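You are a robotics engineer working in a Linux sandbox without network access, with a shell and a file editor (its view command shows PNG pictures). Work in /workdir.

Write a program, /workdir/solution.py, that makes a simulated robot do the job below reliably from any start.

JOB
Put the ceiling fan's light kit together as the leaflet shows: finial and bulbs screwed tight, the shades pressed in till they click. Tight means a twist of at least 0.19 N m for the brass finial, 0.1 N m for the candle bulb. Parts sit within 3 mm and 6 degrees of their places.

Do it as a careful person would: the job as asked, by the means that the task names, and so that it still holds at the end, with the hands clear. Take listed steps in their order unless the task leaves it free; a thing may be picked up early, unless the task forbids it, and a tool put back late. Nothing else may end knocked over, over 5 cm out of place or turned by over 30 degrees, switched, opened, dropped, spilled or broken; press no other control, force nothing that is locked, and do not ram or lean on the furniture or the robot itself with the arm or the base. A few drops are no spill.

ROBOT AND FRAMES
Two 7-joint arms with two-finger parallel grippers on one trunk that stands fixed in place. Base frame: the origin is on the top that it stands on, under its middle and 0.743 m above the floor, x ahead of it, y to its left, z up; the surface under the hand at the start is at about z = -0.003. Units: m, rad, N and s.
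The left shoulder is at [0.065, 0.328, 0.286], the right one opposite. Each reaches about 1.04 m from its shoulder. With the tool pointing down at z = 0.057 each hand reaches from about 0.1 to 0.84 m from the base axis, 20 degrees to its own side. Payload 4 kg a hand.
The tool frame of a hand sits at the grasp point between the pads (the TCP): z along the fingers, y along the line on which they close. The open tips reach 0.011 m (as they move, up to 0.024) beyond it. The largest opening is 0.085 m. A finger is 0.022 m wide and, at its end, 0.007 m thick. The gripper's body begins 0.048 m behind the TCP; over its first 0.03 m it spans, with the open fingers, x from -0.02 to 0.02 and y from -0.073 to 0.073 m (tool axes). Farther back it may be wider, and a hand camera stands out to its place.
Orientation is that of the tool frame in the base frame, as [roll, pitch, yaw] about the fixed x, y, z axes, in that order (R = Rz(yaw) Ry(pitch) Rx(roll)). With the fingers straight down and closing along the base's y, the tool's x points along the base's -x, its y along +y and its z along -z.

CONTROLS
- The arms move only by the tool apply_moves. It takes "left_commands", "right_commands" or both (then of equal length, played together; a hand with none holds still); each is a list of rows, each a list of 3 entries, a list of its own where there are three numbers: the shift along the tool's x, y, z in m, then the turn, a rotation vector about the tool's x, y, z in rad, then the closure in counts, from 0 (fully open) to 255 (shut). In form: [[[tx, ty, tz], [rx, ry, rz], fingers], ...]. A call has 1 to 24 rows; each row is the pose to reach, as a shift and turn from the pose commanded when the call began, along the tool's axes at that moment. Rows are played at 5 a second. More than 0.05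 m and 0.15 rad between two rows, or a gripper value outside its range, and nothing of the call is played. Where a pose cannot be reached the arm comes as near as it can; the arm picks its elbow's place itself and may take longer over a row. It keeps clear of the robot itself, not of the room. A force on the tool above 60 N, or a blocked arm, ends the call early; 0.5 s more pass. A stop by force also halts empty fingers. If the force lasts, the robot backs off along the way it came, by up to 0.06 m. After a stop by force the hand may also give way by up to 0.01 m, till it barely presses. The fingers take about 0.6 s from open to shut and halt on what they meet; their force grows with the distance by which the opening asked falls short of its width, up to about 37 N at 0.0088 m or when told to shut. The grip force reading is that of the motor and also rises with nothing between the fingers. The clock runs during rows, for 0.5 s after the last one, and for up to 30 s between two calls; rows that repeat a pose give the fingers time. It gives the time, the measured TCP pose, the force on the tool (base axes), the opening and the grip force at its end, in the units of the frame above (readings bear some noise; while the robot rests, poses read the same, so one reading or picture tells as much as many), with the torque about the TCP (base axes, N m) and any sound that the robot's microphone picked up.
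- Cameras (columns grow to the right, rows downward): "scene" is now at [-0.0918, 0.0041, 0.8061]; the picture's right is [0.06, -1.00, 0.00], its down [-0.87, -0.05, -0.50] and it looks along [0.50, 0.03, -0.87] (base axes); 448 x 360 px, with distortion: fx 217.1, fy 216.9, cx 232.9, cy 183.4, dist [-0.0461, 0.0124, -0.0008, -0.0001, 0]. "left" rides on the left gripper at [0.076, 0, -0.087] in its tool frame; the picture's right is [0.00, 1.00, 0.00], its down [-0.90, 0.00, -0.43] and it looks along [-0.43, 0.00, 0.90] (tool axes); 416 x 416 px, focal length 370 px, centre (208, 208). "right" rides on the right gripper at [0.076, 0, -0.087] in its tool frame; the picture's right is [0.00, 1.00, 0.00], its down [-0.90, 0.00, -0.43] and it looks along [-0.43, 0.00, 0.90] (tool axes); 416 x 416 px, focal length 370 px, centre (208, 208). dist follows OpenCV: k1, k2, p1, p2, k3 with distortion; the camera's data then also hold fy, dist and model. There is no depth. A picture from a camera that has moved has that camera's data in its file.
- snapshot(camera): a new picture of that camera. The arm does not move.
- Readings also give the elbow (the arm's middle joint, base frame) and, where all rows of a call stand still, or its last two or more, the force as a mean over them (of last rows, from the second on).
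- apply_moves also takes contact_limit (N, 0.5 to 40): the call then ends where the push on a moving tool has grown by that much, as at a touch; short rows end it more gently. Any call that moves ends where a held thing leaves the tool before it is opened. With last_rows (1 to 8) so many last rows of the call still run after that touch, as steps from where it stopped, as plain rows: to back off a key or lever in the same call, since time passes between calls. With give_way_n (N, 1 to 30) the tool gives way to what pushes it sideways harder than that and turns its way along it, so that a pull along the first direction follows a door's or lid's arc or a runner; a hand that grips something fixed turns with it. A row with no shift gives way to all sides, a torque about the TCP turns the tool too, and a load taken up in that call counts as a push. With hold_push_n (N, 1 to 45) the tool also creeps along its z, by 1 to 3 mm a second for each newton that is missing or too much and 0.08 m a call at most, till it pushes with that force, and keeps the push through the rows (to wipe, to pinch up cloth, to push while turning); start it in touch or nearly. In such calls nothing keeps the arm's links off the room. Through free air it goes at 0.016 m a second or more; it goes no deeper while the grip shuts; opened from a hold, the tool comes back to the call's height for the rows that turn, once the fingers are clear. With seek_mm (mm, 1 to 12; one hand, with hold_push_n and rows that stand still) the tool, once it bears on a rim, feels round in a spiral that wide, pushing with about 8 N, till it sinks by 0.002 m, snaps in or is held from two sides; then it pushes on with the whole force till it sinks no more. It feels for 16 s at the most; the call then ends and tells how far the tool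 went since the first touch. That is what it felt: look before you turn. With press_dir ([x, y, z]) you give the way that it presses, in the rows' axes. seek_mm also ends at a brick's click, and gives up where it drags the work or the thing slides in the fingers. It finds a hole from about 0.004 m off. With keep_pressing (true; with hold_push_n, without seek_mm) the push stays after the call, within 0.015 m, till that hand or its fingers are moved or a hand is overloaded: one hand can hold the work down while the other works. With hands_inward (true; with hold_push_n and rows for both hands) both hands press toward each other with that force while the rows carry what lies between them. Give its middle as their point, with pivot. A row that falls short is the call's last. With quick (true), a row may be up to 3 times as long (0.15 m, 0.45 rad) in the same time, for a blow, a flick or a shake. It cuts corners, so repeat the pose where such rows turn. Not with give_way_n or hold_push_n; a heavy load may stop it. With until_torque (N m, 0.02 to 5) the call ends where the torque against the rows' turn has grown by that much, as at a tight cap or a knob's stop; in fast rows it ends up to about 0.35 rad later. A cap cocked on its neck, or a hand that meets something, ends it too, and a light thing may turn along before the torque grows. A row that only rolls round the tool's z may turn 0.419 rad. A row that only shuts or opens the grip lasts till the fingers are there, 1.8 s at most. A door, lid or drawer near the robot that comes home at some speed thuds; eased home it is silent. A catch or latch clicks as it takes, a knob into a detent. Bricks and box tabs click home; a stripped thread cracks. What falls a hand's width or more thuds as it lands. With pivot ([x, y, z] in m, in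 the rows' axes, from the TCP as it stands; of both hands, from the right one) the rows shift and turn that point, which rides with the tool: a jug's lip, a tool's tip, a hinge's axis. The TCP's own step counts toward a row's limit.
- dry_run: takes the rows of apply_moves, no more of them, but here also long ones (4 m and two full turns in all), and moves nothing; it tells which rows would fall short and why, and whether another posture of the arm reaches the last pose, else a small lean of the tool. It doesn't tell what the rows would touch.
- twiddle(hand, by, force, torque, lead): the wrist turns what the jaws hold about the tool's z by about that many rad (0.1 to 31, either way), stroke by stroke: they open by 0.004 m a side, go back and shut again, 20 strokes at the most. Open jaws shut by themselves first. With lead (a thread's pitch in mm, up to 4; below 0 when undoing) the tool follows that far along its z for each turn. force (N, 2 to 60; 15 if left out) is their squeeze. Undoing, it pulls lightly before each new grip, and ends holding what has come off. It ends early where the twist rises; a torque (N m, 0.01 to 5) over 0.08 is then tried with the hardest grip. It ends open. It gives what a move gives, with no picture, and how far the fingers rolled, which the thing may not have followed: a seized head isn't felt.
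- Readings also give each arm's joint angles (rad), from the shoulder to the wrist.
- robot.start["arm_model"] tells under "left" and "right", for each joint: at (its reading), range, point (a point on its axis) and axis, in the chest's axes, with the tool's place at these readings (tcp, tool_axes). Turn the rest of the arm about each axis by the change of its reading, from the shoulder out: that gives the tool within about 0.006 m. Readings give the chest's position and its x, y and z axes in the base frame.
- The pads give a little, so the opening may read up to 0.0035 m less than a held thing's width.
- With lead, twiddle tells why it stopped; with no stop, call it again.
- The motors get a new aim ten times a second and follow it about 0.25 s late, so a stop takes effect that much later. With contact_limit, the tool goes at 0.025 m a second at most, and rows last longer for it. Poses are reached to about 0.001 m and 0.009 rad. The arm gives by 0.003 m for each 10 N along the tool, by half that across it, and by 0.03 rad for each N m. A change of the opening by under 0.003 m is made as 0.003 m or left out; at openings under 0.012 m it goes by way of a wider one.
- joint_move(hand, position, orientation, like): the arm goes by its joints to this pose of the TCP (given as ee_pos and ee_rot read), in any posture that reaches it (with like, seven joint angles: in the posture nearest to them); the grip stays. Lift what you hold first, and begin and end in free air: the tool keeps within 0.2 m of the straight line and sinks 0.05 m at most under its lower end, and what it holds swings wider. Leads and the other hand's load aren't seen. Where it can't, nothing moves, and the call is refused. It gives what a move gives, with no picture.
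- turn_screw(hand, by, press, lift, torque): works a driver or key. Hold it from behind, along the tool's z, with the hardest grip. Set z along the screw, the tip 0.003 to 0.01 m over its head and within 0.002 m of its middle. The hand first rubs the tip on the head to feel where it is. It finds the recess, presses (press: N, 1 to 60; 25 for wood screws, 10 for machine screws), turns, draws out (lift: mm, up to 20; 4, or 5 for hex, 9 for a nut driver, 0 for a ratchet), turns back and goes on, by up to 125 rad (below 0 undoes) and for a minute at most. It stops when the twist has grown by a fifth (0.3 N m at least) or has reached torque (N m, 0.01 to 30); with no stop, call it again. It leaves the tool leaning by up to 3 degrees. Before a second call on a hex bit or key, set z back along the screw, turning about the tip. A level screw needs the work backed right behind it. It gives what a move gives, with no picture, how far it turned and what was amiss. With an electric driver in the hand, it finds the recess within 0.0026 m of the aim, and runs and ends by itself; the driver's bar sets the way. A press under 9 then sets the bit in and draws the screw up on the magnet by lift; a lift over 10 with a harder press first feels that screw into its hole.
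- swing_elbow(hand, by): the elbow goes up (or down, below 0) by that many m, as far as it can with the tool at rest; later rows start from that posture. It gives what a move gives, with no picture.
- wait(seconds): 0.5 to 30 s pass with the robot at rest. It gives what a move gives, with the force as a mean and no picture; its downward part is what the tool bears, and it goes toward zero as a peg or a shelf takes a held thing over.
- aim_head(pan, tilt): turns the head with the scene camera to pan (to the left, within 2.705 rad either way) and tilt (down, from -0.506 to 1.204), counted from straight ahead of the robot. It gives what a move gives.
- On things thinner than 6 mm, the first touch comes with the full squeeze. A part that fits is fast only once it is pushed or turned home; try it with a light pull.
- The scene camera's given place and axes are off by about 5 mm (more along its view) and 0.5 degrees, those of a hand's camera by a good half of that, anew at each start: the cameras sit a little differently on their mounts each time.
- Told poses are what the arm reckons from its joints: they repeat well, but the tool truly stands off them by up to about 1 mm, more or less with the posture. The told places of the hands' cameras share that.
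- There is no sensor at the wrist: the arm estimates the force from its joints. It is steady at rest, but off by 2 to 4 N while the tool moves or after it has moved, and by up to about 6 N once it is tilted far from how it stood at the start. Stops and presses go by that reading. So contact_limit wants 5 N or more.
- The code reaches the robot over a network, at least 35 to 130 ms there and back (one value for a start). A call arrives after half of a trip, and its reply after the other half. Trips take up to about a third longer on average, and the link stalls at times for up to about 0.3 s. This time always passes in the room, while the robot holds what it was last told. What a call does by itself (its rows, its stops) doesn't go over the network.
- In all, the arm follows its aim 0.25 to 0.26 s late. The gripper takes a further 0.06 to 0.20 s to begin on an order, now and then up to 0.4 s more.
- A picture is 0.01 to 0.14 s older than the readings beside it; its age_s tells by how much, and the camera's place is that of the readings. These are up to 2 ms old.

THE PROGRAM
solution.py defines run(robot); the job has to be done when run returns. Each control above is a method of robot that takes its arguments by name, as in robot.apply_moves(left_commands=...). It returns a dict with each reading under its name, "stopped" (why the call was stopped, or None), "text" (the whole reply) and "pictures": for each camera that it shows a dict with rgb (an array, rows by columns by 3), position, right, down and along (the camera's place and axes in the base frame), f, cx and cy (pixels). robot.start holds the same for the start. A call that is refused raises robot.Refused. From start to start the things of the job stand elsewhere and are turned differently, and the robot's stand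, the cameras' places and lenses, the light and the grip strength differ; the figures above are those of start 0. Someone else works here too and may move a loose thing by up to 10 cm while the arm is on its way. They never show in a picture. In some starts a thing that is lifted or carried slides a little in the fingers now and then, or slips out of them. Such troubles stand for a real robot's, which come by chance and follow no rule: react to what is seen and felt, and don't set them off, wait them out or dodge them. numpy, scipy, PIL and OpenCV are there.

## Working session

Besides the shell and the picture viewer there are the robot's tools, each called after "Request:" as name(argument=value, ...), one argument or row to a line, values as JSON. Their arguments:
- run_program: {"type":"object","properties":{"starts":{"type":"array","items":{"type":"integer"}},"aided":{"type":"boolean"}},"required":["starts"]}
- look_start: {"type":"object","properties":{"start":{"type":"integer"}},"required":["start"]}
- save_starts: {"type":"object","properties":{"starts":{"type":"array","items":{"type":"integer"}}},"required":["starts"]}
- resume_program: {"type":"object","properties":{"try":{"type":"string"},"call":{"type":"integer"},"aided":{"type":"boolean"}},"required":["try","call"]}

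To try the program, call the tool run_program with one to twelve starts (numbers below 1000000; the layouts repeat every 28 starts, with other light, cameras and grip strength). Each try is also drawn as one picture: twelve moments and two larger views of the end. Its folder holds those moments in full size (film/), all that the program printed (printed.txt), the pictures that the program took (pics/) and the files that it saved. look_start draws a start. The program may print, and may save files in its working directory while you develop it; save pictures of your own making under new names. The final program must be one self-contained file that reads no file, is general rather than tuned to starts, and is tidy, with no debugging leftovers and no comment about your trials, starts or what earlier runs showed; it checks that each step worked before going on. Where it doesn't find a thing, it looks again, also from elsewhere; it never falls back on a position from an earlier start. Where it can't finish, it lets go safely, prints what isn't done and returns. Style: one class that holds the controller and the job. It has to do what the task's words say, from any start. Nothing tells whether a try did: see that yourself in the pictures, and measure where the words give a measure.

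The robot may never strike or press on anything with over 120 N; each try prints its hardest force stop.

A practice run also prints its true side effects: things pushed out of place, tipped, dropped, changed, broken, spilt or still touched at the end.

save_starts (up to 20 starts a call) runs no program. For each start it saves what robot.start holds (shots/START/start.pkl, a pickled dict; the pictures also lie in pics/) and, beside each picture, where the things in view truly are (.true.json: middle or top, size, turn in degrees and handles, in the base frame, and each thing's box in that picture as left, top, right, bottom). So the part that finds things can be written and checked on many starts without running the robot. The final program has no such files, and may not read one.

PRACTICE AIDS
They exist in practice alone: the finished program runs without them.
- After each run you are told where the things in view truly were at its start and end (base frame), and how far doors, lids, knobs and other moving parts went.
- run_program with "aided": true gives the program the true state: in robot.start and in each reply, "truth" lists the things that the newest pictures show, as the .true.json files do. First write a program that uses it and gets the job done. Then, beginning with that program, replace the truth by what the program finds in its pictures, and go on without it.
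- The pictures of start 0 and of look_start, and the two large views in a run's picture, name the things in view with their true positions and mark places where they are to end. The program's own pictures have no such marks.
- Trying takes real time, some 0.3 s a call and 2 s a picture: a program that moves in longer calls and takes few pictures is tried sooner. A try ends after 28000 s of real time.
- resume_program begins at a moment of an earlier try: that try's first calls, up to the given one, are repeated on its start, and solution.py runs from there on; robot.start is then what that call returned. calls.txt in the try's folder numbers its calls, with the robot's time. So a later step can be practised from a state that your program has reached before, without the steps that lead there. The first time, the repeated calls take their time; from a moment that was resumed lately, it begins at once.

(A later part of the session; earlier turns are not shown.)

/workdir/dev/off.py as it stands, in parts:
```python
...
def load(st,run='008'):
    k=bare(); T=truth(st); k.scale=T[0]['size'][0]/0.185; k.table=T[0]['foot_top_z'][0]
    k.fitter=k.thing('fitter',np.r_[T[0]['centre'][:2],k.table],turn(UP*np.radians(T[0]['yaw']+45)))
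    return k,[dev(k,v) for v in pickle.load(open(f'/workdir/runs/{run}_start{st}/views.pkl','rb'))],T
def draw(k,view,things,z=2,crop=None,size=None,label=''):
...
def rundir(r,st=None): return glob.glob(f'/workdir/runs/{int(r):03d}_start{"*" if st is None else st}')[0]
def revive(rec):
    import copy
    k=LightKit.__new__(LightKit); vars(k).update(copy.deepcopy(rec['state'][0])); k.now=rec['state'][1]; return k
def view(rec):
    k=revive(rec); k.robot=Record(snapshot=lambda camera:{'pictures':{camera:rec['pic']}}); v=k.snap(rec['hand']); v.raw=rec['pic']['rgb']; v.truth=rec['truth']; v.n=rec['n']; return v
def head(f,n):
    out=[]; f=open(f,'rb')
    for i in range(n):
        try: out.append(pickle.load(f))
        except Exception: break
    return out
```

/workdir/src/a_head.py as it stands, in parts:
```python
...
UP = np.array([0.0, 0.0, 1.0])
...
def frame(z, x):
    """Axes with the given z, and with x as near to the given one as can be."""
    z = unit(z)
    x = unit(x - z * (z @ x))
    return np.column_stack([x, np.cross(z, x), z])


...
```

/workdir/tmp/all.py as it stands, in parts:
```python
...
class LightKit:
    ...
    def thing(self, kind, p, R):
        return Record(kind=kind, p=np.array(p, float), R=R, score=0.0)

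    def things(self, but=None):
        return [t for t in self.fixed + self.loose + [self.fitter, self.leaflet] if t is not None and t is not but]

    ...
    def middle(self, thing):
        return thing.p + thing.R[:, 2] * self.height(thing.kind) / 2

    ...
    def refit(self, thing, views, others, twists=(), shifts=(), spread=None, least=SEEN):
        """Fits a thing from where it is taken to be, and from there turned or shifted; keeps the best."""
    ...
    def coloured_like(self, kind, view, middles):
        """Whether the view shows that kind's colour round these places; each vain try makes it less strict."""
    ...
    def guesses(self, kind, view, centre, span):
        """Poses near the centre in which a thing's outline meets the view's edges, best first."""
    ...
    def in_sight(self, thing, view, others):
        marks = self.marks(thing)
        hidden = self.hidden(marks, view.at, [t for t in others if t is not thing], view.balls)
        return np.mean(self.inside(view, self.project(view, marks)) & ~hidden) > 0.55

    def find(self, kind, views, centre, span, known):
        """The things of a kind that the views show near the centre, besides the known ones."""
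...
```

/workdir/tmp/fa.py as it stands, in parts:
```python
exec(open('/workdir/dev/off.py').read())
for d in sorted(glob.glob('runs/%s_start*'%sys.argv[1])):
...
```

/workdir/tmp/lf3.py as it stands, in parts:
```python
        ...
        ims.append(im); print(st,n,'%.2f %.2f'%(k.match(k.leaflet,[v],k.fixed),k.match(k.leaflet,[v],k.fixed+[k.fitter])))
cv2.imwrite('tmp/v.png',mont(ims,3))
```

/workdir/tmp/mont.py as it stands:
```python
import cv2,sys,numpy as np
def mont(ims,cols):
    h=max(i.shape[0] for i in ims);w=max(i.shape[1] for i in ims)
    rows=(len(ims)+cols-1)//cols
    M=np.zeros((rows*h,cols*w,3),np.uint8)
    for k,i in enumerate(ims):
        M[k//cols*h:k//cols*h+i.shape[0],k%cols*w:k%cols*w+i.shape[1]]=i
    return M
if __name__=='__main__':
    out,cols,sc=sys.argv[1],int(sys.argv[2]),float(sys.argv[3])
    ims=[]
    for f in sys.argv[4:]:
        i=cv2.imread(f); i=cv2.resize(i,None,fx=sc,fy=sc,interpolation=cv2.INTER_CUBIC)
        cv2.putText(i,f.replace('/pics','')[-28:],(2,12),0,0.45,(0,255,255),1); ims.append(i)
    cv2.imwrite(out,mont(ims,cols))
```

Request:
run_program(
  starts=[42,44,39,43,32,29,86,61,64,65,69,35],
)

```text
start 42: the program ran to its end; ended at 1100 s after 377 calls; force stops 0; side effects: none; picture: runs/046_start42/film.png
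truly, at the start (base frame, m): fan light fitter middle [0.513, 0.027, 0.032], turned 93.0 degrees; brass centre cover middle [0.322, 0.279, 0.008], turned 179.0 degrees; brass finial middle [0.257, 0.28, 0.01], turned -43.0 degrees; candle bulb middle [0.321, 0.216, 0.04], turned 179.0 degrees; candle bulb middle [0.371, -0.022, 0.007], turned 105.0 degrees; candle bulb middle [0.251, 0.217, 0.04], turned 179.0 degrees; candle bulb middle [0.219, 0.092, 0.013], turned 18.0 degrees; amber tulip shade middle [0.912, 0.256, 0.039], turned 9.0 degrees; amber tulip shade middle [0.744, 0.241, 0.039], turned 175.0 degrees; amber tulip shade middle [0.855, 0.083, 0.039], turned 79.0 degrees; amber tulip shade middle [0.734, 0.108, 0.039], turned 175.0 degrees; fan light leaflet middle [0.406, -0.204, 0.124], turned 178.0 degrees; bulb board middle [0.286, 0.202, 0.002], turned 179.0 degrees
truly, at the end (base frame, m): fan light fitter middle [0.513, 0.027, 0.032], turned 93.0 degrees; brass centre cover middle [0.513, 0.028, 0.049], turned 149.0 degrees; brass finial middle [0.259, 0.28, 0.01], turned 1.0 degrees; candle bulb middle [0.321, 0.216, 0.04], turned 179.0 degrees; candle bulb middle [0.371, -0.022, 0.007], turned 105.0 degrees; candle bulb middle [0.251, 0.217, 0.04], turned 179.0 degrees; candle bulb middle [0.723, -0.064, 0.007], turned 32.0 degrees; amber tulip shade middle [0.744, 0.241, 0.039], turned 175.0 degrees; amber tulip shade middle [0.855, 0.083, 0.039], turned 79.0 degrees; amber tulip shade middle [0.734, 0.108, 0.039], turned 175.0 degrees; shade board middle [0.806, 0.169, -0.005], turned 175.0 degrees; keep carton short first flap middle [0.44, -0.529, 0.193], turned to 138.8 degrees (shut 0.0, open 190.0); keep carton long front flap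 middle [0.254, -0.71, 0.188], turned to 150.2 degrees (shut 0.0, open 190.0); bulb board middle [0.286, 0.202, 0.002], turned 179.0 degrees; fan light leaflet middle [0.406, -0.204, 0.124], turned 178.0 degrees
truly, parts that move: keep carton short first flap turns from 0 (shut) to 190 (open) degrees: 138.8 at the start, 138.8 to 138.8 on the way, 138.8 at the end; keep carton long front flap turns from 0 (shut) to 190 (open) degrees: 150.2 at the start, 150.2 to 150.2 on the way, 150.2 at the end; keep carton long rear flap turns from 0 (shut) to 190 (open) degrees: 179.8 at the start, 179.8 to 179.8 on the way, 179.8 at the end
Setback: no hand can get at the finial.
Setback: no hand can get at the finial.
Setback: no hand can get at the finial.
Setback: no hand can get at the finial.
Setback: no hand can get at the finial.
Setback: no hand can get at the finial.
Setback: no hand can get at the finial.
Setback: no hand can get at the finial.
Setback: no hand can get at the finial.
Setback: no hand can get at the finial.
Setback: no hand can get at the finial.
Setback: no hand can get at the finial.
Setback: no hand can get at the finial.
Setback: no hand can get at the finial.
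Setback: no hand can get at the finial.
stopped early
t 1100.4 cpu 201 calls 377 pics 117 undone ['finial', 'bulb', 'bulb', 'bulb', 'bulb', 'shade', 'shade', 'shade', 'shade'] MB 255

start 44: the program ran to its end; ended at 1623 s after 655 calls; force stops 0; side effects: none; picture: runs/046_start44/film.png
truly, at the start (base frame, m): fan light fitter middle [0.515, 0.088, 0.039], turned -62.0 degrees; brass centre cover middle [0.325, 0.273, 0.014], turned 180.0 degrees; brass finial middle [0.243, 0.274, 0.021], turned 180.0 degrees; candle bulb middle [0.324, 0.21, 0.046], turned 180.0 degrees; candle bulb middle [0.324, 0.137, 0.046], turned 180.0 degrees; candle bulb middle [0.22, 0.206, 0.019], turned 31.0 degrees; candle bulb middle [0.33, 0.032, 0.013], turned 152.0 degrees; amber tulip shade middle [0.907, 0.268, 0.045], turned -151.0 degrees; amber tulip shade middle [0.738, 0.278, 0.045], turned 97.0 degrees; amber tulip shade middle [0.869, 0.108, 0.045], turned 165.0 degrees; amber tulip shade middle [0.751, 0.152, 0.045], turned 178.0 degrees; fan light leaflet middle [0.46, -0.191, 0.13], turned -173.0 degrees; bulb board middle [0.289, 0.196, 0.008], turned 180.0 degrees
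truly, at the end (base frame, m): fan light fitter middle [0.505, 0.091, 0.039], turned -68.0 degrees; brass centre cover middle [0.506, 0.092, 0.055], turned 143.0 degrees; brass finial middle [0.505, 0.091, 0.083], turned 96.0 degrees; candle bulb middle [0.542, 0.175, 0.088], turned -38.0 degrees; candle bulb middle [0.59, 0.055, 0.088], turned 110.0 degrees; candle bulb middle [0.469, 0.007, 0.088], turned -157.0 degrees; candle bulb middle [0.421, 0.128, 0.088], turned -53.0 degrees; amber tulip shade middle [0.469, 0.007, 0.08], turned 110.0 degrees; amber tulip shade middle [0.542, 0.175, 0.08], turned 23.0 degrees; amber tulip shade middle [0.421, 0.128, 0.08], turned -122.0 degrees; amber tulip shade middle [0.59, 0.055, 0.08], turned 74.0 degrees; keep carton short first flap middle [0.496, -0.514, 0.16], turned to 180.9 degrees (shut 0.0, open 190.0); keep carton long front flap middle [0.322, -0.725, 0.195], turned to 150.2 degrees (shut 0.0, open 190.0)
truly, parts that move: keep carton short first flap turns from 0 (shut) to 190 (open) degrees: 180.9 at the start, 180.9 to 180.9 on the way, 180.9 at the end; keep carton long front flap turns from 0 (shut) to 190 (open) degrees: 150.2 at the start, 150.2 to 150.2 on the way, 150.2 at the end; keep carton long rear flap turns from 0 (shut) to 190 (open) degrees: 164.5 at the start, 164.5 to 164.5 on the way, 164.5 at the end
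The light kit is put together.
t 1623.3 cpu 158 calls 653 pics 132 undone [] MB 249

start 39: the simulator could not run this start; take another

start 43: the program ran to its end; ended at 2303 s after 906 calls; force stops 0; side effects: none; picture: runs/046_start43/film.png
truly, at the start (base frame, m): fan light fitter middle [0.516, 0.069, 0.031], turned -105.0 degrees; brass centre cover middle [0.282, 0.312, 0.008], turned 174.0 degrees; brass finial middle [0.203, 0.32, 0.014], turned 174.0 degrees; candle bulb middle [0.276, 0.251, 0.039], turned 174.0 degrees; candle bulb middle [0.188, 0.029, 0.007], turned -97.0 degrees; candle bulb middle [0.185, 0.281, 0.012], turned -12.0 degrees; candle bulb middle [0.305, 0.119, 0.012], turned 49.0 degrees; amber tulip shade middle [0.964, 0.378, 0.024], turned -13.0 degrees; amber tulip shade middle [0.707, 0.288, 0.037], turned -79.0 degrees; amber tulip shade middle [0.837, 0.159, 0.037], turned 177.0 degrees; amber tulip shade middle [0.722, 0.165, 0.037], turned 177.0 degrees; fan light leaflet middle [0.428, -0.172, 0.124], turned 177.0 degrees; bulb board middle [0.241, 0.24, 0.002], turned 174.0 degrees; keep carton short first flap middle [0.453, -0.469, 0.164], turned to 181.5 degrees (shut 0.0, open 190.0)
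truly, at the end (base frame, m): fan light fitter middle [0.525, 0.055, 0.031], turned -114.0 degrees; brass centre cover middle [0.526, 0.055, 0.047], turned 133.0 degrees; brass finial middle [0.525, 0.055, 0.074], turned 27.0 degrees; candle bulb middle [0.608, 0.088, 0.079], turned 72.0 degrees; candle bulb middle [0.493, 0.138, 0.079], turned 149.0 degrees; candle bulb middle [0.442, 0.023, 0.079], turned 128.0 degrees; candle bulb middle [0.558, -0.028, 0.079], turned 142.0 degrees; amber tulip shade middle [0.442, 0.023, 0.071], turned 123.0 degrees; amber tulip shade middle [0.608, 0.088, 0.071], turned -108.0 degrees; amber tulip shade middle [0.558, -0.028, 0.071], turned 100.0 degrees; amber tulip shade middle [0.493, 0.138, 0.071], turned -82.0 degrees; keep carton short first flap middle [0.453, -0.469, 0.164], turned to 181.5 degrees (shut 0.0, open 190.0); keep carton long front flap middle [0.267, -0.691, 0.209], turned to 143.8 degrees (shut 0.0, open 190.0)
truly, parts that move: keep carton short first flap turns from 0 (shut) to 190 (open) degrees: 181.5 at the start, 181.5 to 181.5 on the way, 181.5 at the end; keep carton long rear flap turns from 0 (shut) to 190 (open) degrees: 175.5 at the start, 175.5 to 175.5 on the way, 175.5 at the end; keep carton long front flap turns from 0 (shut) to 190 (open) degrees: 143.8 at the start, 143.8 to 143.8 on the way, 143.8 at the end
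Setback: the bulb is not to be made out in the hand.
Setback: the bulb is not to be made out in the hand.
Setback: the bulb is not to be made out in the hand.
Setback: the bulb is not to be made out in the hand.
Setback: the bulb is not to be made out in the hand.
Setback: the bulb is not to be made out in the hand.
The light kit is put together.
t 2303.3 cpu 215 calls 903 pics 196 undone [] MB 238

start 32: the program ran to its end; ended at 1762 s after 696 calls; force stops 0; side effects: none; picture: runs/046_start32/film.png
truly, at the start (base frame, m): fan light fitter middle [0.424, 0.008, 0.038], turned -177.0 degrees; brass centre cover middle [0.277, 0.243, 0.014], turned 176.0 degrees; brass finial middle [0.174, 0.236, 0.016], turned -12.0 degrees; candle bulb middle [0.215, 0.154, 0.019], turned 91.0 degrees; candle bulb middle [0.232, 0.094, 0.019], turned 165.0 degrees; candle bulb middle [0.073, 0.223, 0.013], turned 129.0 degrees; candle bulb middle [0.165, 0.07, 0.019], turned 7.0 degrees; amber tulip shade middle [0.874, 0.202, 0.044], turned -126.0 degrees; amber tulip shade middle [0.71, 0.208, 0.044], turned 131.0 degrees; amber tulip shade middle [0.807, 0.055, 0.044], turned 173.0 degrees; amber tulip shade middle [0.697, -0.077, 0.038], turned -68.0 degrees; fan light leaflet middle [0.372, -0.243, 0.131], turned 171.0 degrees; bulb board middle [0.237, 0.17, 0.009], turned 176.0 degrees
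truly, at the end (base frame, m): fan light fitter middle [0.42, 0.013, 0.038], turned 175.0 degrees; brass centre cover middle [0.421, 0.014, 0.054], turned 151.0 degrees; brass finial middle [0.42, 0.013, 0.081], turned -99.0 degrees; candle bulb middle [0.363, 0.083, 0.086], turned -147.0 degrees; candle bulb middle [0.489, 0.07, 0.086], turned -19.0 degrees; candle bulb middle [0.477, -0.056, 0.086], turned -25.0 degrees; candle bulb middle [0.351, -0.043, 0.086], turned 168.0 degrees; amber tulip shade middle [0.351, -0.043, 0.078], turned 81.0 degrees; amber tulip shade middle [0.489, 0.07, 0.078], turned -169.0 degrees; amber tulip shade middle [0.363, 0.083, 0.078], turned 22.0 degrees; amber tulip shade middle [0.477, -0.056, 0.078], turned 170.0 degrees; keep carton short first flap middle [0.36, -0.557, 0.172], turned to 160.5 degrees (shut 0.0, open 190.0); keep carton long front flap middle [0.174, -0.734, 0.186], turned to 150.1 degrees (shut 0.0, open 190.0); keep carton long rear flap middle [0.499, -0.772, 0.186], turned to 150.1 degrees (shut 0.0, open 190.0)
truly, parts that move: keep carton short first flap turns from 0 (shut) to 190 (open) degrees: 160.5 at the start, 160.5 to 160.5 on the way, 160.5 at the end; keep carton long front flap turns from 0 (shut) to 190 (open) degrees: 150.1 at the start, 150.1 to 150.1 on the way, 150.1 at the end; keep carton long rear flap turns from 0 (shut) to 190 (open) degrees: 150.1 at the start, 150.1 to 150.1 on the way, 150.1 at the end
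The light kit is put together.
t 1762.0 cpu 166 calls 694 pics 142 undone [] MB 253

start 29: the program ran to its end; ended at 1879 s after 712 calls; force stops 0; side effects: none; picture: runs/046_start29/film.png
truly, at the start (base frame, m): fan light fitter middle [0.464, 0.133, 0.039], turned -30.0 degrees; brass centre cover middle [0.249, 0.295, 0.013], turned -175.0 degrees; brass finial middle [0.073, 0.243, 0.008], turned 8.0 degrees; candle bulb middle [0.182, 0.277, 0.018], turned -65.0 degrees; candle bulb middle [0.273, 0.106, 0.018], turned 144.0 degrees; candle bulb middle [0.179, 0.222, 0.047], turned -175.0 degrees; candle bulb middle [0.148, 0.101, 0.018], turned 64.0 degrees; amber tulip shade middle [0.852, 0.328, 0.044], turned 145.0 degrees; amber tulip shade middle [0.684, 0.323, 0.044], turned -70.0 degrees; amber tulip shade middle [0.693, 0.048, 0.039], turned -27.0 degrees; amber tulip shade middle [0.713, 0.191, 0.044], turned 98.0 degrees; fan light leaflet middle [0.392, -0.174, 0.128], turned -170.0 degrees; bulb board middle [0.218, 0.21, 0.006], turned -175.0 degrees
truly, at the end (base frame, m): fan light fitter middle [0.465, 0.137, 0.039], turned -32.0 degrees; brass centre cover middle [0.465, 0.136, 0.056], turned 154.0 degrees; brass finial middle [0.465, 0.137, 0.086], turned 33.0 degrees; candle bulb middle [0.37, 0.114, 0.091], turned -148.0 degrees; candle bulb middle [0.487, 0.042, 0.091], turned -62.0 degrees; candle bulb middle [0.56, 0.159, 0.091], turned -114.0 degrees; candle bulb middle [0.442, 0.232, 0.091], turned -22.0 degrees; amber tulip shade middle [0.37, 0.114, 0.082], turned -66.0 degrees; amber tulip shade middle [0.442, 0.232, 0.082], turned -160.0 degrees; amber tulip shade middle [0.487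, 0.042, 0.082], turned 18.0 degrees; amber tulip shade middle [0.56, 0.159, 0.082], turned 142.0 degrees; keep carton short first flap middle [0.483, -0.48, 0.189], turned to 155.6 degrees (shut 0.0, open 190.0); keep carton long front flap middle [0.334, -0.704, 0.213], turned to 133.2 degrees (shut 0.0, open 190.0)
truly, parts that move: keep carton short first flap turns from 0 (shut) to 190 (open) degrees: 155.6 at the start, 155.6 to 155.6 on the way, 155.6 at the end; keep carton long front flap turns from 0 (shut) to 190 (open) degrees: 133.2 at the start, 133.2 to 133.2 on the way, 133.2 at the end; keep carton long rear flap turns from 0 (shut) to 190 (open) degrees: 177.7 at the start, 177.7 to 177.7 on the way, 177.7 at the end
The light kit is put together.
t 1878.5 cpu 179 calls 707 pics 142 undone [] MB 255

start 86: the program ran to its end; ended at 1739 s after 677 calls; force stops 0; side effects: none; picture: runs/046_start86/film.png
truly, at the start (base frame, m): fan light fitter middle [0.506, 0.117, 0.041], turned -163.0 degrees; brass centre cover middle [0.297, 0.327, 0.015], turned -177.0 degrees; brass finial middle [0.162, 0.33, 0.011], turned 120.0 degrees; candle bulb middle [0.288, 0.216, 0.02], turned 105.0 degrees; candle bulb middle [0.313, 0.121, 0.02], turned 9.0 degrees; candle bulb middle [0.224, 0.325, 0.02], turned 151.0 degrees; candle bulb middle [0.196, 0.156, 0.02], turned 158.0 degrees; amber tulip shade middle [0.852, 0.353, 0.047], turned 173.0 degrees; amber tulip shade middle [0.718, 0.301, 0.047], turned -175.0 degrees; amber tulip shade middle [0.86, 0.181, 0.047], turned -175.0 degrees; amber tulip shade middle [0.739, 0.125, 0.047], turned -174.0 degrees; fan light leaflet middle [0.62, -0.144, 0.131], turned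 -179.0 degrees; bulb board middle [0.265, 0.243, 0.009], turned -177.0 degrees
truly, at the end (base frame, m): fan light fitter middle [0.498, 0.125, 0.041], turned -171.0 degrees; brass centre cover middle [0.498, 0.124, 0.058], turned 145.0 degrees; brass finial middle [0.498, 0.125, 0.088], turned -167.0 degrees; candle bulb middle [0.442, 0.047, 0.093], turned 9.0 degrees; candle bulb middle [0.576, 0.068, 0.093], turned 65.0 degrees; candle bulb middle [0.42, 0.181, 0.093], turned -59.0 degrees; candle bulb middle [0.555, 0.203, 0.093], turned 126.0 degrees; amber tulip shade middle [0.42, 0.181, 0.084], turned 35.0 degrees; amber tulip shade middle [0.576, 0.068, 0.084], turned 137.0 degrees; amber tulip shade middle [0.442, 0.047, 0.084], turned 64.0 degrees; amber tulip shade middle [0.555, 0.203, 0.084], turned -131.0 degrees; keep carton long front flap middle [0.325, -0.679, 0.197], turned to 143.6 degrees (shut 0.0, open 190.0); keep carton short first flap middle [0.485, -0.467, 0.152], turned to 185.8 degrees (shut 0.0, open 190.0)
truly, parts that move: keep carton short first flap turns from 0 (shut) to 190 (open) degrees: 185.8 at the start, 185.8 to 185.8 on the way, 185.8 at the end; keep carton long front flap turns from 0 (shut) to 190 (open) degrees: 143.6 at the start, 143.6 to 143.6 on the way, 143.6 at the end
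The light kit is put together.
t 1739.0 cpu 151 calls 675 pics 132 undone [] MB 237

start 61: the program ran to its end; ended at 1644 s after 666 calls; force stops 0; side effects: none; picture: runs/046_start61/film.png
truly, at the start (base frame, m): fan light fitter middle [0.465, 0.08, 0.041], turned -176.0 degrees; brass centre cover middle [0.304, 0.282, 0.016], turned 174.0 degrees; brass finial middle [0.191, 0.302, 0.018], turned -85.0 degrees; candle bulb middle [0.3, 0.179, 0.021], turned 55.0 degrees; candle bulb middle [0.264, 0.097, 0.021], turned -136.0 degrees; candle bulb middle [0.165, 0.192, 0.017], turned -149.0 degrees; candle bulb middle [0.172, 0.099, 0.021], turned 75.0 degrees; amber tulip shade middle [0.879, 0.247, 0.047], turned 60.0 degrees; amber tulip shade middle [0.728, 0.241, 0.047], turned -48.0 degrees; amber tulip shade middle [0.847, 0.067, 0.047], turned -59.0 degrees; amber tulip shade middle [0.712, 0.102, 0.047], turned 174.0 degrees; fan light leaflet middle [0.407, -0.224, 0.132], turned -178.0 degrees; bulb board middle [0.26, 0.206, 0.01], turned 174.0 degrees; shade board middle [0.778, 0.156, 0.002], turned 174.0 degrees
truly, at the end (base frame, m): fan light fitter middle [0.457, 0.086, 0.041], turned 178.0 degrees; brass centre cover middle [0.457, 0.085, 0.058], turned 152.0 degrees; brass finial middle [0.457, 0.086, 0.087], turned -152.0 degrees; candle bulb middle [0.393, 0.155, 0.092], turned 135.0 degrees; candle bulb middle [0.521, 0.018, 0.092], turned 141.0 degrees; candle bulb middle [0.388, 0.022, 0.092], turned 101.0 degrees; candle bulb middle [0.526, 0.151, 0.092], turned -78.0 degrees; amber tulip shade middle [0.521, 0.018, 0.084], turned -76.0 degrees; amber tulip shade middle [0.393, 0.155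, 0.084], turned 87.0 degrees; amber tulip shade middle [0.388, 0.022, 0.084], turned -15.0 degrees; amber tulip shade middle [0.526, 0.151, 0.084], turned 85.0 degrees; keep carton short first flap middle [0.398, -0.546, 0.205], turned to 128.8 degrees (shut 0.0, open 190.0); keep carton long front flap middle [0.208, -0.713, 0.181], turned to 162.5 degrees (shut 0.0, open 190.0); keep carton long rear flap middle [0.548, -0.746, 0.193], turned to 150.1 degrees (shut 0.0, open 190.0)
truly, parts that move: keep carton short first flap turns from 0 (shut) to 190 (open) degrees: 128.8 at the start, 128.8 to 128.8 on the way, 128.8 at the end; keep carton long front flap turns from 0 (shut) to 190 (open) degrees: 162.5 at the start, 162.5 to 162.5 on the way, 162.5 at the end; keep carton long rear flap turns from 0 (shut) to 190 (open) degrees: 150.1 at the start, 150.1 to 150.1 on the way, 150.1 at the end
The light kit is put together.
t 1643.6 cpu 133 calls 661 pics 133 undone [] MB 253

start 64: the program ran to its end; ended at 1687 s after 662 calls; force stops 0; side effects: none; picture: runs/046_start64/film.png
truly, at the start (base frame, m): fan light fitter middle [0.484, 0.023, 0.039], turned -106.0 degrees; brass centre cover middle [0.289, 0.262, 0.013], turned 175.0 degrees; brass finial middle [0.205, 0.269, 0.02], turned 175.0 degrees; candle bulb middle [0.284, 0.197, 0.047], turned 175.0 degrees; candle bulb middle [0.192, 0.094, 0.018], turned -51.0 degrees; candle bulb middle [0.171, 0.227, 0.018], turned 89.0 degrees; candle bulb middle [0.267, 0.062, 0.018], turned 5.0 degrees; amber tulip shade middle [0.87, 0.211, 0.045], turned 82.0 degrees; amber tulip shade middle [0.698, 0.229, 0.045], turned -45.0 degrees; amber tulip shade middle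 [0.811, 0.088, 0.045], turned -6.0 degrees; amber tulip shade middle [0.72, -0.036, 0.039], turned -97.0 degrees; fan light leaflet middle [0.548, -0.252, 0.129], turned -174.0 degrees; bulb board middle [0.246, 0.185, 0.007], turned 175.0 degrees; shade board middle [0.764, 0.141, -0.001], turned 175.0 degrees
truly, at the end (base frame, m): fan light fitter middle [0.482, 0.028, 0.039], turned -110.0 degrees; brass centre cover middle [0.482, 0.028, 0.056], turned 142.0 degrees; brass finial middle [0.482, 0.028, 0.084], turned -173.0 degrees; candle bulb middle [0.568, 0.067, 0.09], turned 39.0 degrees; candle bulb middle [0.521, -0.058, 0.089], turned -113.0 degrees; candle bulb middle [0.442, 0.113, 0.089], turned -11.0 degrees; candle bulb middle [0.396, -0.012, 0.09], turned -49.0 degrees; amber tulip shade middle [0.396, -0.012, 0.081], turned -70.0 degrees; amber tulip shade middle [0.442, 0.113, 0.081], turned -136.0 degrees; amber tulip shade middle [0.521, -0.058, 0.081], turned -142.0 degrees; amber tulip shade middle [0.568, 0.067, 0.081], turned -23.0 degrees; keep carton short first flap middle [0.393, -0.568, 0.194], turned to 132.8 degrees (shut 0.0, open 190.0); keep carton long front flap middle [0.207, -0.735, 0.163], turned to 173.5 degrees (shut 0.0, open 190.0); keep carton long rear flap middle [0.541, -0.764, 0.185], turned to 150.1 degrees (shut 0.0, open 190.0)
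truly, parts that move: keep carton short first flap turns from 0 (shut) to 190 (open) degrees: 132.8 at the start, 132.8 to 132.8 on the way, 132.8 at the end; keep carton long front flap turns from 0 (shut) to 190 (open) degrees: 173.5 at the start, 173.5 to 173.5 on the way, 173.5 at the end; keep carton long rear flap turns from 0 (shut) to 190 (open) degrees: 150.1 at the start, 150.1 to 150.1 on the way, 150.1 at the end
The light kit is put together.
t 1687.4 cpu 158 calls 660 pics 138 undone [] MB 253

start 65: the program ran to its end; ended at 1849 s after 715 calls; force stops 0; side effects: none; picture: runs/046_start65/film.png
truly, at the start (base frame, m): fan light fitter middle [0.482, 0.105, 0.033], turned -110.0 degrees; brass centre cover middle [0.274, 0.312, 0.008], turned 180.0 degrees; brass finial middle [0.2, 0.312, 0.009], turned 35.0 degrees; candle bulb middle [0.273, 0.246, 0.041], turned 180.0 degrees; candle bulb middle [0.234, 0.113, 0.013], turned 20.0 degrees; candle bulb middle [0.072, 0.209, 0.007], turned 20.0 degrees; candle bulb middle [0.039, 0.148, 0.007], turned -159.0 degrees; amber tulip shade middle [0.883, 0.252, 0.039], turned -2.0 degrees; amber tulip shade middle [0.691, 0.283, 0.039], turned 179.0 degrees; amber tulip shade middle [0.703, 0.035, 0.033], turned -85.0 degrees; amber tulip shade middle [0.765, 0.146, 0.039], turned -176.0 degrees; fan light leaflet middle [0.464, -0.202, 0.123], turned -179.0 degrees; bulb board middle [0.237, 0.231, 0.002], turned 180.0 degrees; keep carton short first flap middle [0.433, -0.492, 0.209], turned to 135.6 degrees (shut 0.0, open 190.0)
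truly, at the end (base frame, m): fan light fitter middle [0.474, 0.107, 0.033], turned -116.0 degrees; brass centre cover middle [0.474, 0.107, 0.05], turned 145.0 degrees; brass finial middle [0.474, 0.107, 0.079], turned 37.0 degrees; candle bulb middle [0.565, 0.137, 0.084], turned -51.0 degrees; candle bulb middle [0.444, 0.197, 0.084], turned -163.0 degrees; candle bulb middle [0.384, 0.076, 0.084], turned -161.0 degrees; candle bulb middle [0.505, 0.016, 0.084], turned 29.0 degrees; amber tulip shade middle [0.384, 0.076, 0.076], turned -165.0 degrees; amber tulip shade middle [0.565, 0.137, 0.076], turned 179.0 degrees; amber tulip shade middle [0.444, 0.197, 0.076], turned 154.0 degrees; amber tulip shade middle [0.505, 0.016, 0.076], turned 109.0 degrees; keep carton short first flap middle [0.433, -0.492, 0.209], turned to 135.6 degrees (shut 0.0, open 190.0); keep carton long front flap middle [0.239, -0.695, 0.18], turned to 170.1 degrees (shut 0.0, open 190.0); keep carton long rear flap middle [0.602, -0.701, 0.214], turned to 134.7 degrees (shut 0.0, open 190.0)
truly, parts that move: keep carton short first flap turns from 0 (shut) to 190 (open) degrees: 135.6 at the start, 135.6 to 135.6 on the way, 135.6 at the end; keep carton long front flap turns from 0 (shut) to 190 (open) degrees: 170.1 at the start, 170.1 to 170.1 on the way, 170.1 at the end; keep carton long rear flap turns from 0 (shut) to 190 (open) degrees: 134.7 at the start, 134.7 to 134.7 on the way, 134.7 at the end
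The light kit is put together.
t 1849.4 cpu 156 calls 712 pics 142 undone [] MB 247

start 69: the program ran to its end; ended at 1922 s after 742 calls; force stops 0; side effects: none; picture: runs/046_start69/film.png
truly, at the start (base frame, m): fan light fitter middle [0.497, -0.001, 0.037], turned 89.0 degrees; brass centre cover middle [0.277, 0.288, 0.011], turned 176.0 degrees; brass finial middle [0.188, 0.294, 0.018], turned 176.0 degrees; candle bulb middle [0.272, 0.219, 0.046], turned 176.0 degrees; candle bulb middle [0.197, 0.113, 0.016], turned 52.0 degrees; candle bulb middle [0.213, 0.188, 0.016], turned 76.0 degrees; candle bulb middle [0.149, 0.154, 0.016], turned -75.0 degrees; amber tulip shade middle [0.85, 0.21, 0.043], turned -19.0 degrees; amber tulip shade middle [0.685, 0.233, 0.043], turned 175.0 degrees; amber tulip shade middle [0.807, 0.09, 0.043], turned 175.0 degrees; amber tulip shade middle [0.684, 0.12, 0.043], turned 91.0 degrees; fan light leaflet middle [0.405, -0.236, 0.125], turned 170.0 degrees; bulb board middle [0.233, 0.206, 0.005], turned 176.0 degrees; shade board middle [0.746, 0.161, -0.004], turned 175.0 degrees
truly, at the end (base frame, m): fan light fitter middle [0.483, -0.004, 0.037], turned 78.0 degrees; brass centre cover middle [0.482, -0.004, 0.055], turned 126.0 degrees; brass finial middle [0.483, -0.004, 0.086], turned 108.0 degrees; candle bulb middle [0.567, 0.05, 0.091], turned 164.0 degrees; candle bulb middle [0.399, -0.058, 0.091], turned 158.0 degrees; candle bulb middle [0.429, 0.08, 0.091], turned 141.0 degrees; candle bulb middle [0.537, -0.088, 0.091], turned -168.0 degrees; amber tulip shade middle [0.399, -0.058, 0.082], turned -140.0 degrees; amber tulip shade middle [0.567, 0.05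, 0.082], turned 146.0 degrees; amber tulip shade middle [0.537, -0.088, 0.082], turned 71.0 degrees; amber tulip shade middle [0.429, 0.08, 0.082], turned 15.0 degrees; keep carton short first flap middle [0.38, -0.544, 0.169], turned to 152.3 degrees (shut 0.0, open 190.0); keep carton long front flap middle [0.209, -0.719, 0.178], turned to 145.9 degrees (shut 0.0, open 190.0); keep carton long rear flap middle [0.523, -0.744, 0.175], turned to 150.1 degrees (shut 0.0, open 190.0)
truly, parts that move: keep carton short first flap turns from 0 (shut) to 190 (open) degrees: 152.3 at the start, 152.3 to 152.3 on the way, 152.3 at the end; keep carton long front flap turns from 0 (shut) to 190 (open) degrees: 145.9 at the start, 145.9 to 145.9 on the way, 145.9 at the end; keep carton long rear flap turns from 0 (shut) to 190 (open) degrees: 150.1 at the start, 150.1 to 150.1 on the way, 150.1 at the end
Setback: the finial is not tight.
Setback: there is no clear way for the right arm.
The light kit is put together.
t 1922.2 cpu 160 calls 736 pics 141 undone [] MB 254

start 35: the program ran to its end; ended at 1598 s after 643 calls; force stops 0; side effects: none; picture: runs/046_start35/film.png
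truly, at the start (base frame, m): fan light fitter middle [0.528, 0.113, 0.034], turned -94.0 degrees; brass centre cover middle [0.305, 0.333, 0.008], turned 178.0 degrees; brass finial middle [0.188, 0.317, 0.01], turned -40.0 degrees; candle bulb middle [0.276, 0.242, 0.013], turned 129.0 degrees; candle bulb middle [0.316, 0.152, 0.013], turned 56.0 degrees; candle bulb middle [0.199, 0.258, 0.013], turned 52.0 degrees; candle bulb middle [0.232, 0.161, 0.013], turned 118.0 degrees; amber tulip shade middle [0.895, 0.397, 0.039], turned -99.0 degrees; amber tulip shade middle [0.762, 0.348, 0.039], turned 66.0 degrees; amber tulip shade middle [0.855, 0.213, 0.039], turned -177.0 degrees; amber tulip shade middle [0.735, 0.186, 0.039], turned 10.0 degrees; fan light leaflet middle [0.555, -0.147, 0.124], turned -171.0 degrees; bulb board middle [0.265, 0.253, 0.002], turned 178.0 degrees
truly, at the end (base frame, m): fan light fitter middle [0.525, 0.11, 0.034], turned -99.0 degrees; brass centre cover middle [0.525, 0.11, 0.051], turned 141.0 degrees; brass finial middle [0.525, 0.11, 0.08], turned 174.0 degrees; candle bulb middle [0.469, 0.188, 0.086], turned -72.0 degrees; candle bulb middle [0.603, 0.167, 0.086], turned -152.0 degrees; candle bulb middle [0.447, 0.054, 0.086], turned -77.0 degrees; candle bulb middle [0.581, 0.032, 0.086], turned -26.0 degrees; amber tulip shade middle [0.447, 0.054, 0.077], turned 123.0 degrees; amber tulip shade middle [0.469, 0.188, 0.077], turned -160.0 degrees; amber tulip shade middle [0.581, 0.032, 0.077], turned 62.0 degrees; amber tulip shade middle [0.603, 0.167, 0.077], turned -35.0 degrees; keep carton long front flap middle [0.357, -0.671, 0.15], turned to 179.2 degrees (shut 0.0, open 190.0); keep carton short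 first flap middle [0.516, -0.463, 0.144], turned to 180.5 degrees (shut 0.0, open 190.0)
truly, parts that move: keep carton long front flap turns from 0 (shut) to 190 (open) degrees: 179.2 at the start, 179.2 to 179.2 on the way, 179.2 at the end; keep carton short first flap turns from 0 (shut) to 190 (open) degrees: 180.5 at the start, 180.5 to 180.5 on the way, 180.5 at the end
The light kit is put together.
t 1598.0 cpu 139 calls 640 pics 131 undone [] MB 253
```

```bash
cd /workdir && grep -n "finial" runs/046_start42/trace.txt | sed 's/  */ /g' | cut -c1-170 | head -14; echo; grep -n "finial" runs/045_start14/trace.txt | sed 's/  */ /g' | cut -c1-190 | head -20; grep -n "snap" runs/046_start42/trace.txt | sed -n 25,36p | sed 's/  */ /g'
```

```text
44: 97.1 37 found no finial
55: 135.0 51 found no finial
63: 163.5 61 found no finial
70: 187.4 65 found no finial
77: 202.0 69 found <finial [0.7353 0.108 0.008 ] [-0.93 -0.05 0.36] 0.59>
78: 202.0 69 found <finial [0.5672 0.0376 0.0152] [0.04 0. 1. ] 0.49>
173: 334.1 82 >fetch <finial [0.7353 0.108 0.008 ] [-0.93 -0.05 0.36] 0.59>
174: 334.1 82 plans <finial [0.7353 0.108 0.008 ] [-0.93 -0.05 0.36] 0.59> 0 []
184: 356.4 85 refit <finial [0.7353 0.108 0.008 ] [-0.93 -0.05 0.36] 0.59> [v31 v32] False
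185: 356.4 85 plans <finial [0.7353 0.108 0.008 ] [-0.93 -0.05 0.36] 0.59> 0 []
186: 356.4 85 !fetch RuntimeError('no hand can get at the finial')
201: 383.1 86 >search [finial] [..]
211: 391.4 97 found <finial [0.7339 0.1095 0.0114] [0.72 0.56 0.42] 0.51>
214: 408.2 97 >fetch <finial [0.7339 0.1095 0.0114] [0.72 0.56 0.42] 0.51>

49: 104.0 39 found <finial [0.2566 0.2813 0.0069] [ 0.11 -0.99 0.08] 0.52>
101: 189.8 45 refit <finial [0.257 0.2802 0.0081] [ 0.05 -1. 0.01] 0.59> [v17 v18] True
153: 259.4 56 >fetch <finial [0.257 0.2802 0.0081] [ 0.05 -1. 0.01] 0.59>
154: 259.4 57 plans <finial [0.257 0.2802 0.0081] [ 0.05 -1. 0.01] 0.59> 5 [plan(8.0 right direct=True z=[-0.01 0.25 -0.97] lean=75)]
163: 277.5 57 refit <finial [0.2591 0.2803 0.0098] [ 0.02 -1. -0. ] 0.70> [v26 v27] True
164: 277.5 57 refit <finial [0.2592 0.2803 0.0099] [ 0.02 -1. 0. ] 0.69> [v26 v27] True
165: 277.5 58 plans <finial [0.2592 0.2803 0.0099] [ 0.02 -1. 0. ] 0.69> 8 [plan(8.9 right direct=True z=[-0.01 0.26 -0.97] lean=75)]
169: 282.2 58 refit <finial [0.259 0.2804 0.0097] [ 0.03 -1. -0.01] 0.69> [v26 v27 v28] True
191: 321.9 62 refit <finial [0.5144 0.0273 0.1078] [ 0. -0. 1.] 0.62> [v30 v31 v32] True
192: 321.9 62 measure_load right [v30 v31 v32] -> <finial [0.5142 0.0274 0.1077] [-0. -0. 1.] 0.62>
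197: 326.4 62 has_dropped <finial [0.5127 0.0271 0.0849] [-0. -0. 1.] 0.00> None -> True
200: 326.4 62 gauge <finial [0.5141 0.027 0.0845] [-0. -0. 1.] 0.57> None [v33] -> True
201: 326.4 62 has_dropped <finial [0.5141 0.027 0.0845] [-0. -0. 1.] 0.57> None -> True
208: 329.7 63 gauge <finial [0.5139 0.0268 0.0852] [0. 0. 1.] 0.60> None [v34] -> True
209: 329.7 63 has_dropped <finial [0.5139 0.0268 0.0852] [0. 0. 1.] 0.60> None -> True
211: 329.7 63 >screw finial None
270: 478.6 68 gauge <finial [0.5136 0.0274 0.0777] [-0. 0.01 1. ] 0.49> None [v37 v38] -> True
128: 286.4 75 snap right v24 [0.267 0.327 0.179] [ 0.31 -0.26 -0.91]
140: 305.4 76 snap left v25 [0.514 0.291 0.324] [ 0. -0.69 -0.72]
144: 309.8 76 snap left v26 [0.6 0.288 0.179] [-0.29 -0.91 -0.3 ]
148: 324.9 80 snap left v27 [0.265 0.026 0.245] [ 0.85 0. -0.52]
149: 324.9 80 snap right v28 [0.484 0.097 0.208] [ 0.16 -0.4 -0.9 ]
160: 331.1 81 snap left v29 [0.265 0.026 0.245] [ 0.85 0. -0.52]
167: 334.1 81 snap left v30 [0.265 0.026 0.245] [ 0.85 0. -0.52]
178: 350.2 82 snap left v31 [0.673 0.128 0.245] [ 0.26 -0.08 -0.96]
181: 356.4 82 snap left v32 [0.765 0.013 0.179] [-0.15 0.48 -0.87]
195: 374.6 86 snap left v33 [0.416 0.094 0.486] [ 0.22 -0.15 -0.96]
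197: 380.1 86 snap left v34 [0.695 0.157 0.442] [-0.4 -0.3 -0.87]
203: 387.2 86 snap left v35 [0.678 0.208 0.446] [ 0.16 -0.21 -0.96]
```

```bash
cd /workdir && sed -n 34,80p runs/046_start42/trace.txt | grep -v joint | sed 's/  */ /g' | cut -c1-120; cat > tmp/b42.py <<'EOF'
exec(open('/workdir/dev/off.py').read())
S=head(rundir(46,42)+'/views.pkl',26); k=revive(S[11]); V=[view(S[n]) for n in (9,10)]
true=k.thing('finial',[0.259,0.297,0.0098],frame(np.array([0.02,-1,0]),UP)); 
print(k.refit(true,V,k.things(),least=0),k.middle(true),true.R[:,2],true.score,[k.coloured_like('finial',v,k.middle(true)[None]) for v in V],[k.in_sight(true,v,k.things()) for v in V])
for v in V:
    G=k.guesses('finial',v,np.r_[0.2,0.2,0],0.24)
    print(len(G),[i for i,g in enumerate(G) if np.linalg.norm(k.middle(g)[:2]-[0.259,0.28])<0.01][:10])
rf=k.refit
def r2(t,*a,**kw):
    m=k.middle(t); z=t.R[:,2]; kw['least']=0; r=rf(t,*a,**kw); print(np.round(m,3),np.round(z,2),'->',np.round(k.middle(t),3),np.round(t.R[:,2],2),'%.2f'%t.score); return t.score>0.28
k.refit=r2
for t in k.find('finial',V,np.r_[0.2,0.2,0],0.24,k.things()): print(k.middle(t),t.score)
ims=[draw(k,v,T,6,(k.middle(true),0.05),400) for v in V for T in ([],[true])]
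cv2.imwrite('tmp/v.png',mont(ims,4))
EOF
python3 tmp/b42.py
```

```text
 91.6 13 snap left v9 [0.321 0.237 0.446] [-0.25 -0.08 -0.96]
 97.1 13 snap left v10 [-0.025 0.127 0.401] [ 0.47 0.16 -0.87]
 97.1 20 found <board [ 0.2863 0.2019 -0.002 ] [ 1. -0.02 0. ] 0.54>
 97.1 21 found <cover [0.3222 0.2786 0.0086] [0.01 0.03 1. ] 0.67>
 97.1 26 found <shade [0.3222 0.2754 0.0297] [0.02 0.98 0.19] 0.49>
 97.1 26 found <shade [0.2833 0.2759 0.0307] [0.02 0.98 0.19] 0.48>
 97.1 32 found <bulb [0.2503 0.2172 0.042 ] [ 0.05 -0.02 1. ] 0.64>
 97.1 32 found <bulb [0.3207 0.215 0.0406] [0.08 0.01 1. ] 0.63>
 97.1 32 found <bulb [0.2208 0.0931 0.016 ] [-0.95 -0.26 0.18] 0.63>
 97.1 37 found no finial
 131.3 37 snap left v11 [0.681 0.237 0.446] [ 0.25 -0.08 -0.96]
 135.0 37 snap left v12 [ 0.698 -0.113 0.33 ] [ 0.21 0.66 -0.72]
 135.0 44 found <shade [0.7342 0.1078 0.0395] [-0.01 0.01 1. ] 0.77>
 135.0 44 found <shade [0.7449 0.2411 0.0401] [-0.01 -0. 1. ] 0.75>
 135.0 44 found <shade [0.9123 0.2562 0.0399] [-0.01 -0. 1. ] 0.68>
 135.0 44 found <shade [0.8553 0.083 0.0394] [-0. 0.01 1. ] 0.67>
 135.0 46 found no bulb
 135.0 51 found no finial
 156.7 51 snap left v13 [0.573 0.27 0.402] [-0.15 -0.47 -0.87]
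 163.5 52 snap left v14 [ 0.275 -0.023 0.401] [ 0.48 0.15 -0.87]
 163.5 56 found <bulb [ 0.3711 -0.0223 0.0076] [0.99 0.06 0.11] 0.66>
 163.5 61 found no finial
 184.1 61 snap left v15 [0.719 0.453 0.447] [ 0.22 -0.15 -0.96]
 187.4 61 snap left v16 [0.747 0.155 0.401] [ 0.16 0.47 -0.87]
 187.4 61 refit <shade [0.7448 0.2415 0.0392] [-0. -0. 1.] 0.82> [v15 v16] True
 187.4 65 found no finial
 198.3 66 snap right v17 [ 0.682 -0.06 0.445] [ 0.25 -0.08 -0.96]
 202.0 66 snap right v18 [ 0.8 -0.334 0.399] [ 0. 0.5 -0.87]
 202.0 66 refit <shade [0.7349 0.1077 0.0405] [-0.01 0. 1. ] 0.76> [v17 v18] True
 202.0 69 found <finial [0.7353 0.108 0.008 ] [-0.93 -0.05 0.36] 0.59>
 202.0 69 found <finial [0.5672 0.0376 0.0152] [0.04 0. 1. ] 0.49>
 208.6 69 STEP at call 54 scale 0.969 table -0.0072
True [0.2585 0.2806 0.0096] [-0.0175 -0.9998 -0.002 ] 0.4285301268659659 [array([ True]), array([ True])] [np.False_, np.False_]
1527 [3, 4, 5, 8, 32, 35, 43, 47, 55, 66]
1726 [0, 1, 2, 5, 25, 27, 40, 45, 47, 50]
[0.233 0.419 0.009] [-0.81 -0.59  0.  ] -> [0.232 0.42  0.009] [-0.81 -0.58  0.  ] 0.18
[-0.007  0.113  0.009] [ 0.91 -0.41  0.  ] -> [-0.007  0.112  0.009] [ 0.91 -0.41  0.  ] 0.05
[0.308 0.2   0.009] [ 0.5  -0.87  0.  ] -> [0.309 0.201 0.009] [ 0.48 -0.88  0.04] 0.19
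[0.248 0.284 0.009] [-0.98 -0.21  0.  ] -> [0.248 0.285 0.009] [-0.98 -0.22 -0.01] 0.21
[0.245 0.395 0.009] [-0.98 -0.21  0.  ] -> [0.244 0.396 0.009] [-0.98 -0.2   0.01] 0.12
[0.371 0.047 0.009] [0.31 0.95 0.  ] -> [0.371 0.047 0.009] [0.31 0.95 0.  ] 0.05
[0.356 0.047 0.009] [-1.  0.  0.] -> [0.356 0.048 0.008] [-1.   -0.01  0.  ] 0.08
[0.428 0.089 0.009] [0.1  0.99 0.  ] -> [0.427 0.089 0.008] [ 0.1   1.   -0.01] 0.18
[0.248 0.428 0.009] [ 0.81 -0.59  0.  ] -> [0.248 0.428 0.009] [ 0.81 -0.59  0.  ] 0.00
[0.428 0.029 0.009] [0.31 0.95 0.  ] -> [0.428 0.029 0.009] [0.31 0.95 0.  ] 0.00
[0.338 0.188 0.009] [ 0.1  -0.99  0.  ] -> [0.337 0.19  0.007] [ 0.08 -1.   -0.02] 0.14
[0.332 0.098 0.009] [0.1  0.99 0.  ] -> [0.332 0.099 0.009] [ 0.03  1.   -0.02] 0.21
[0.233 0.437 0.009] [-0.98 -0.21  0.  ] -> [0.233 0.437 0.009] [-0.98 -0.21  0.  ] 0.00
[0.401 0.038 0.009] [0.31 0.95 0.  ] -> [0.401 0.038 0.009] [0.31 0.95 0.  ] 0.00
[0.215 0.437 0.009] [0.81 0.59 0.  ] -> [0.215 0.438 0.009] [0.82 0.57 0.02] 0.29
[0.215 0.438 0.009] [0.82 0.57 0.02] -> [0.215 0.438 0.009] [0.83 0.55 0.01] 0.30
[0.347 0.236 0.009] [0.67 0.74 0.  ] -> [0.348 0.236 0.009] [0.66 0.75 0.  ] 0.28
[0.348 0.236 0.009] [0.66 0.75 0.  ] -> [0.348 0.237 0.01 ] [0.62 0.78 0.01] 0.30
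```

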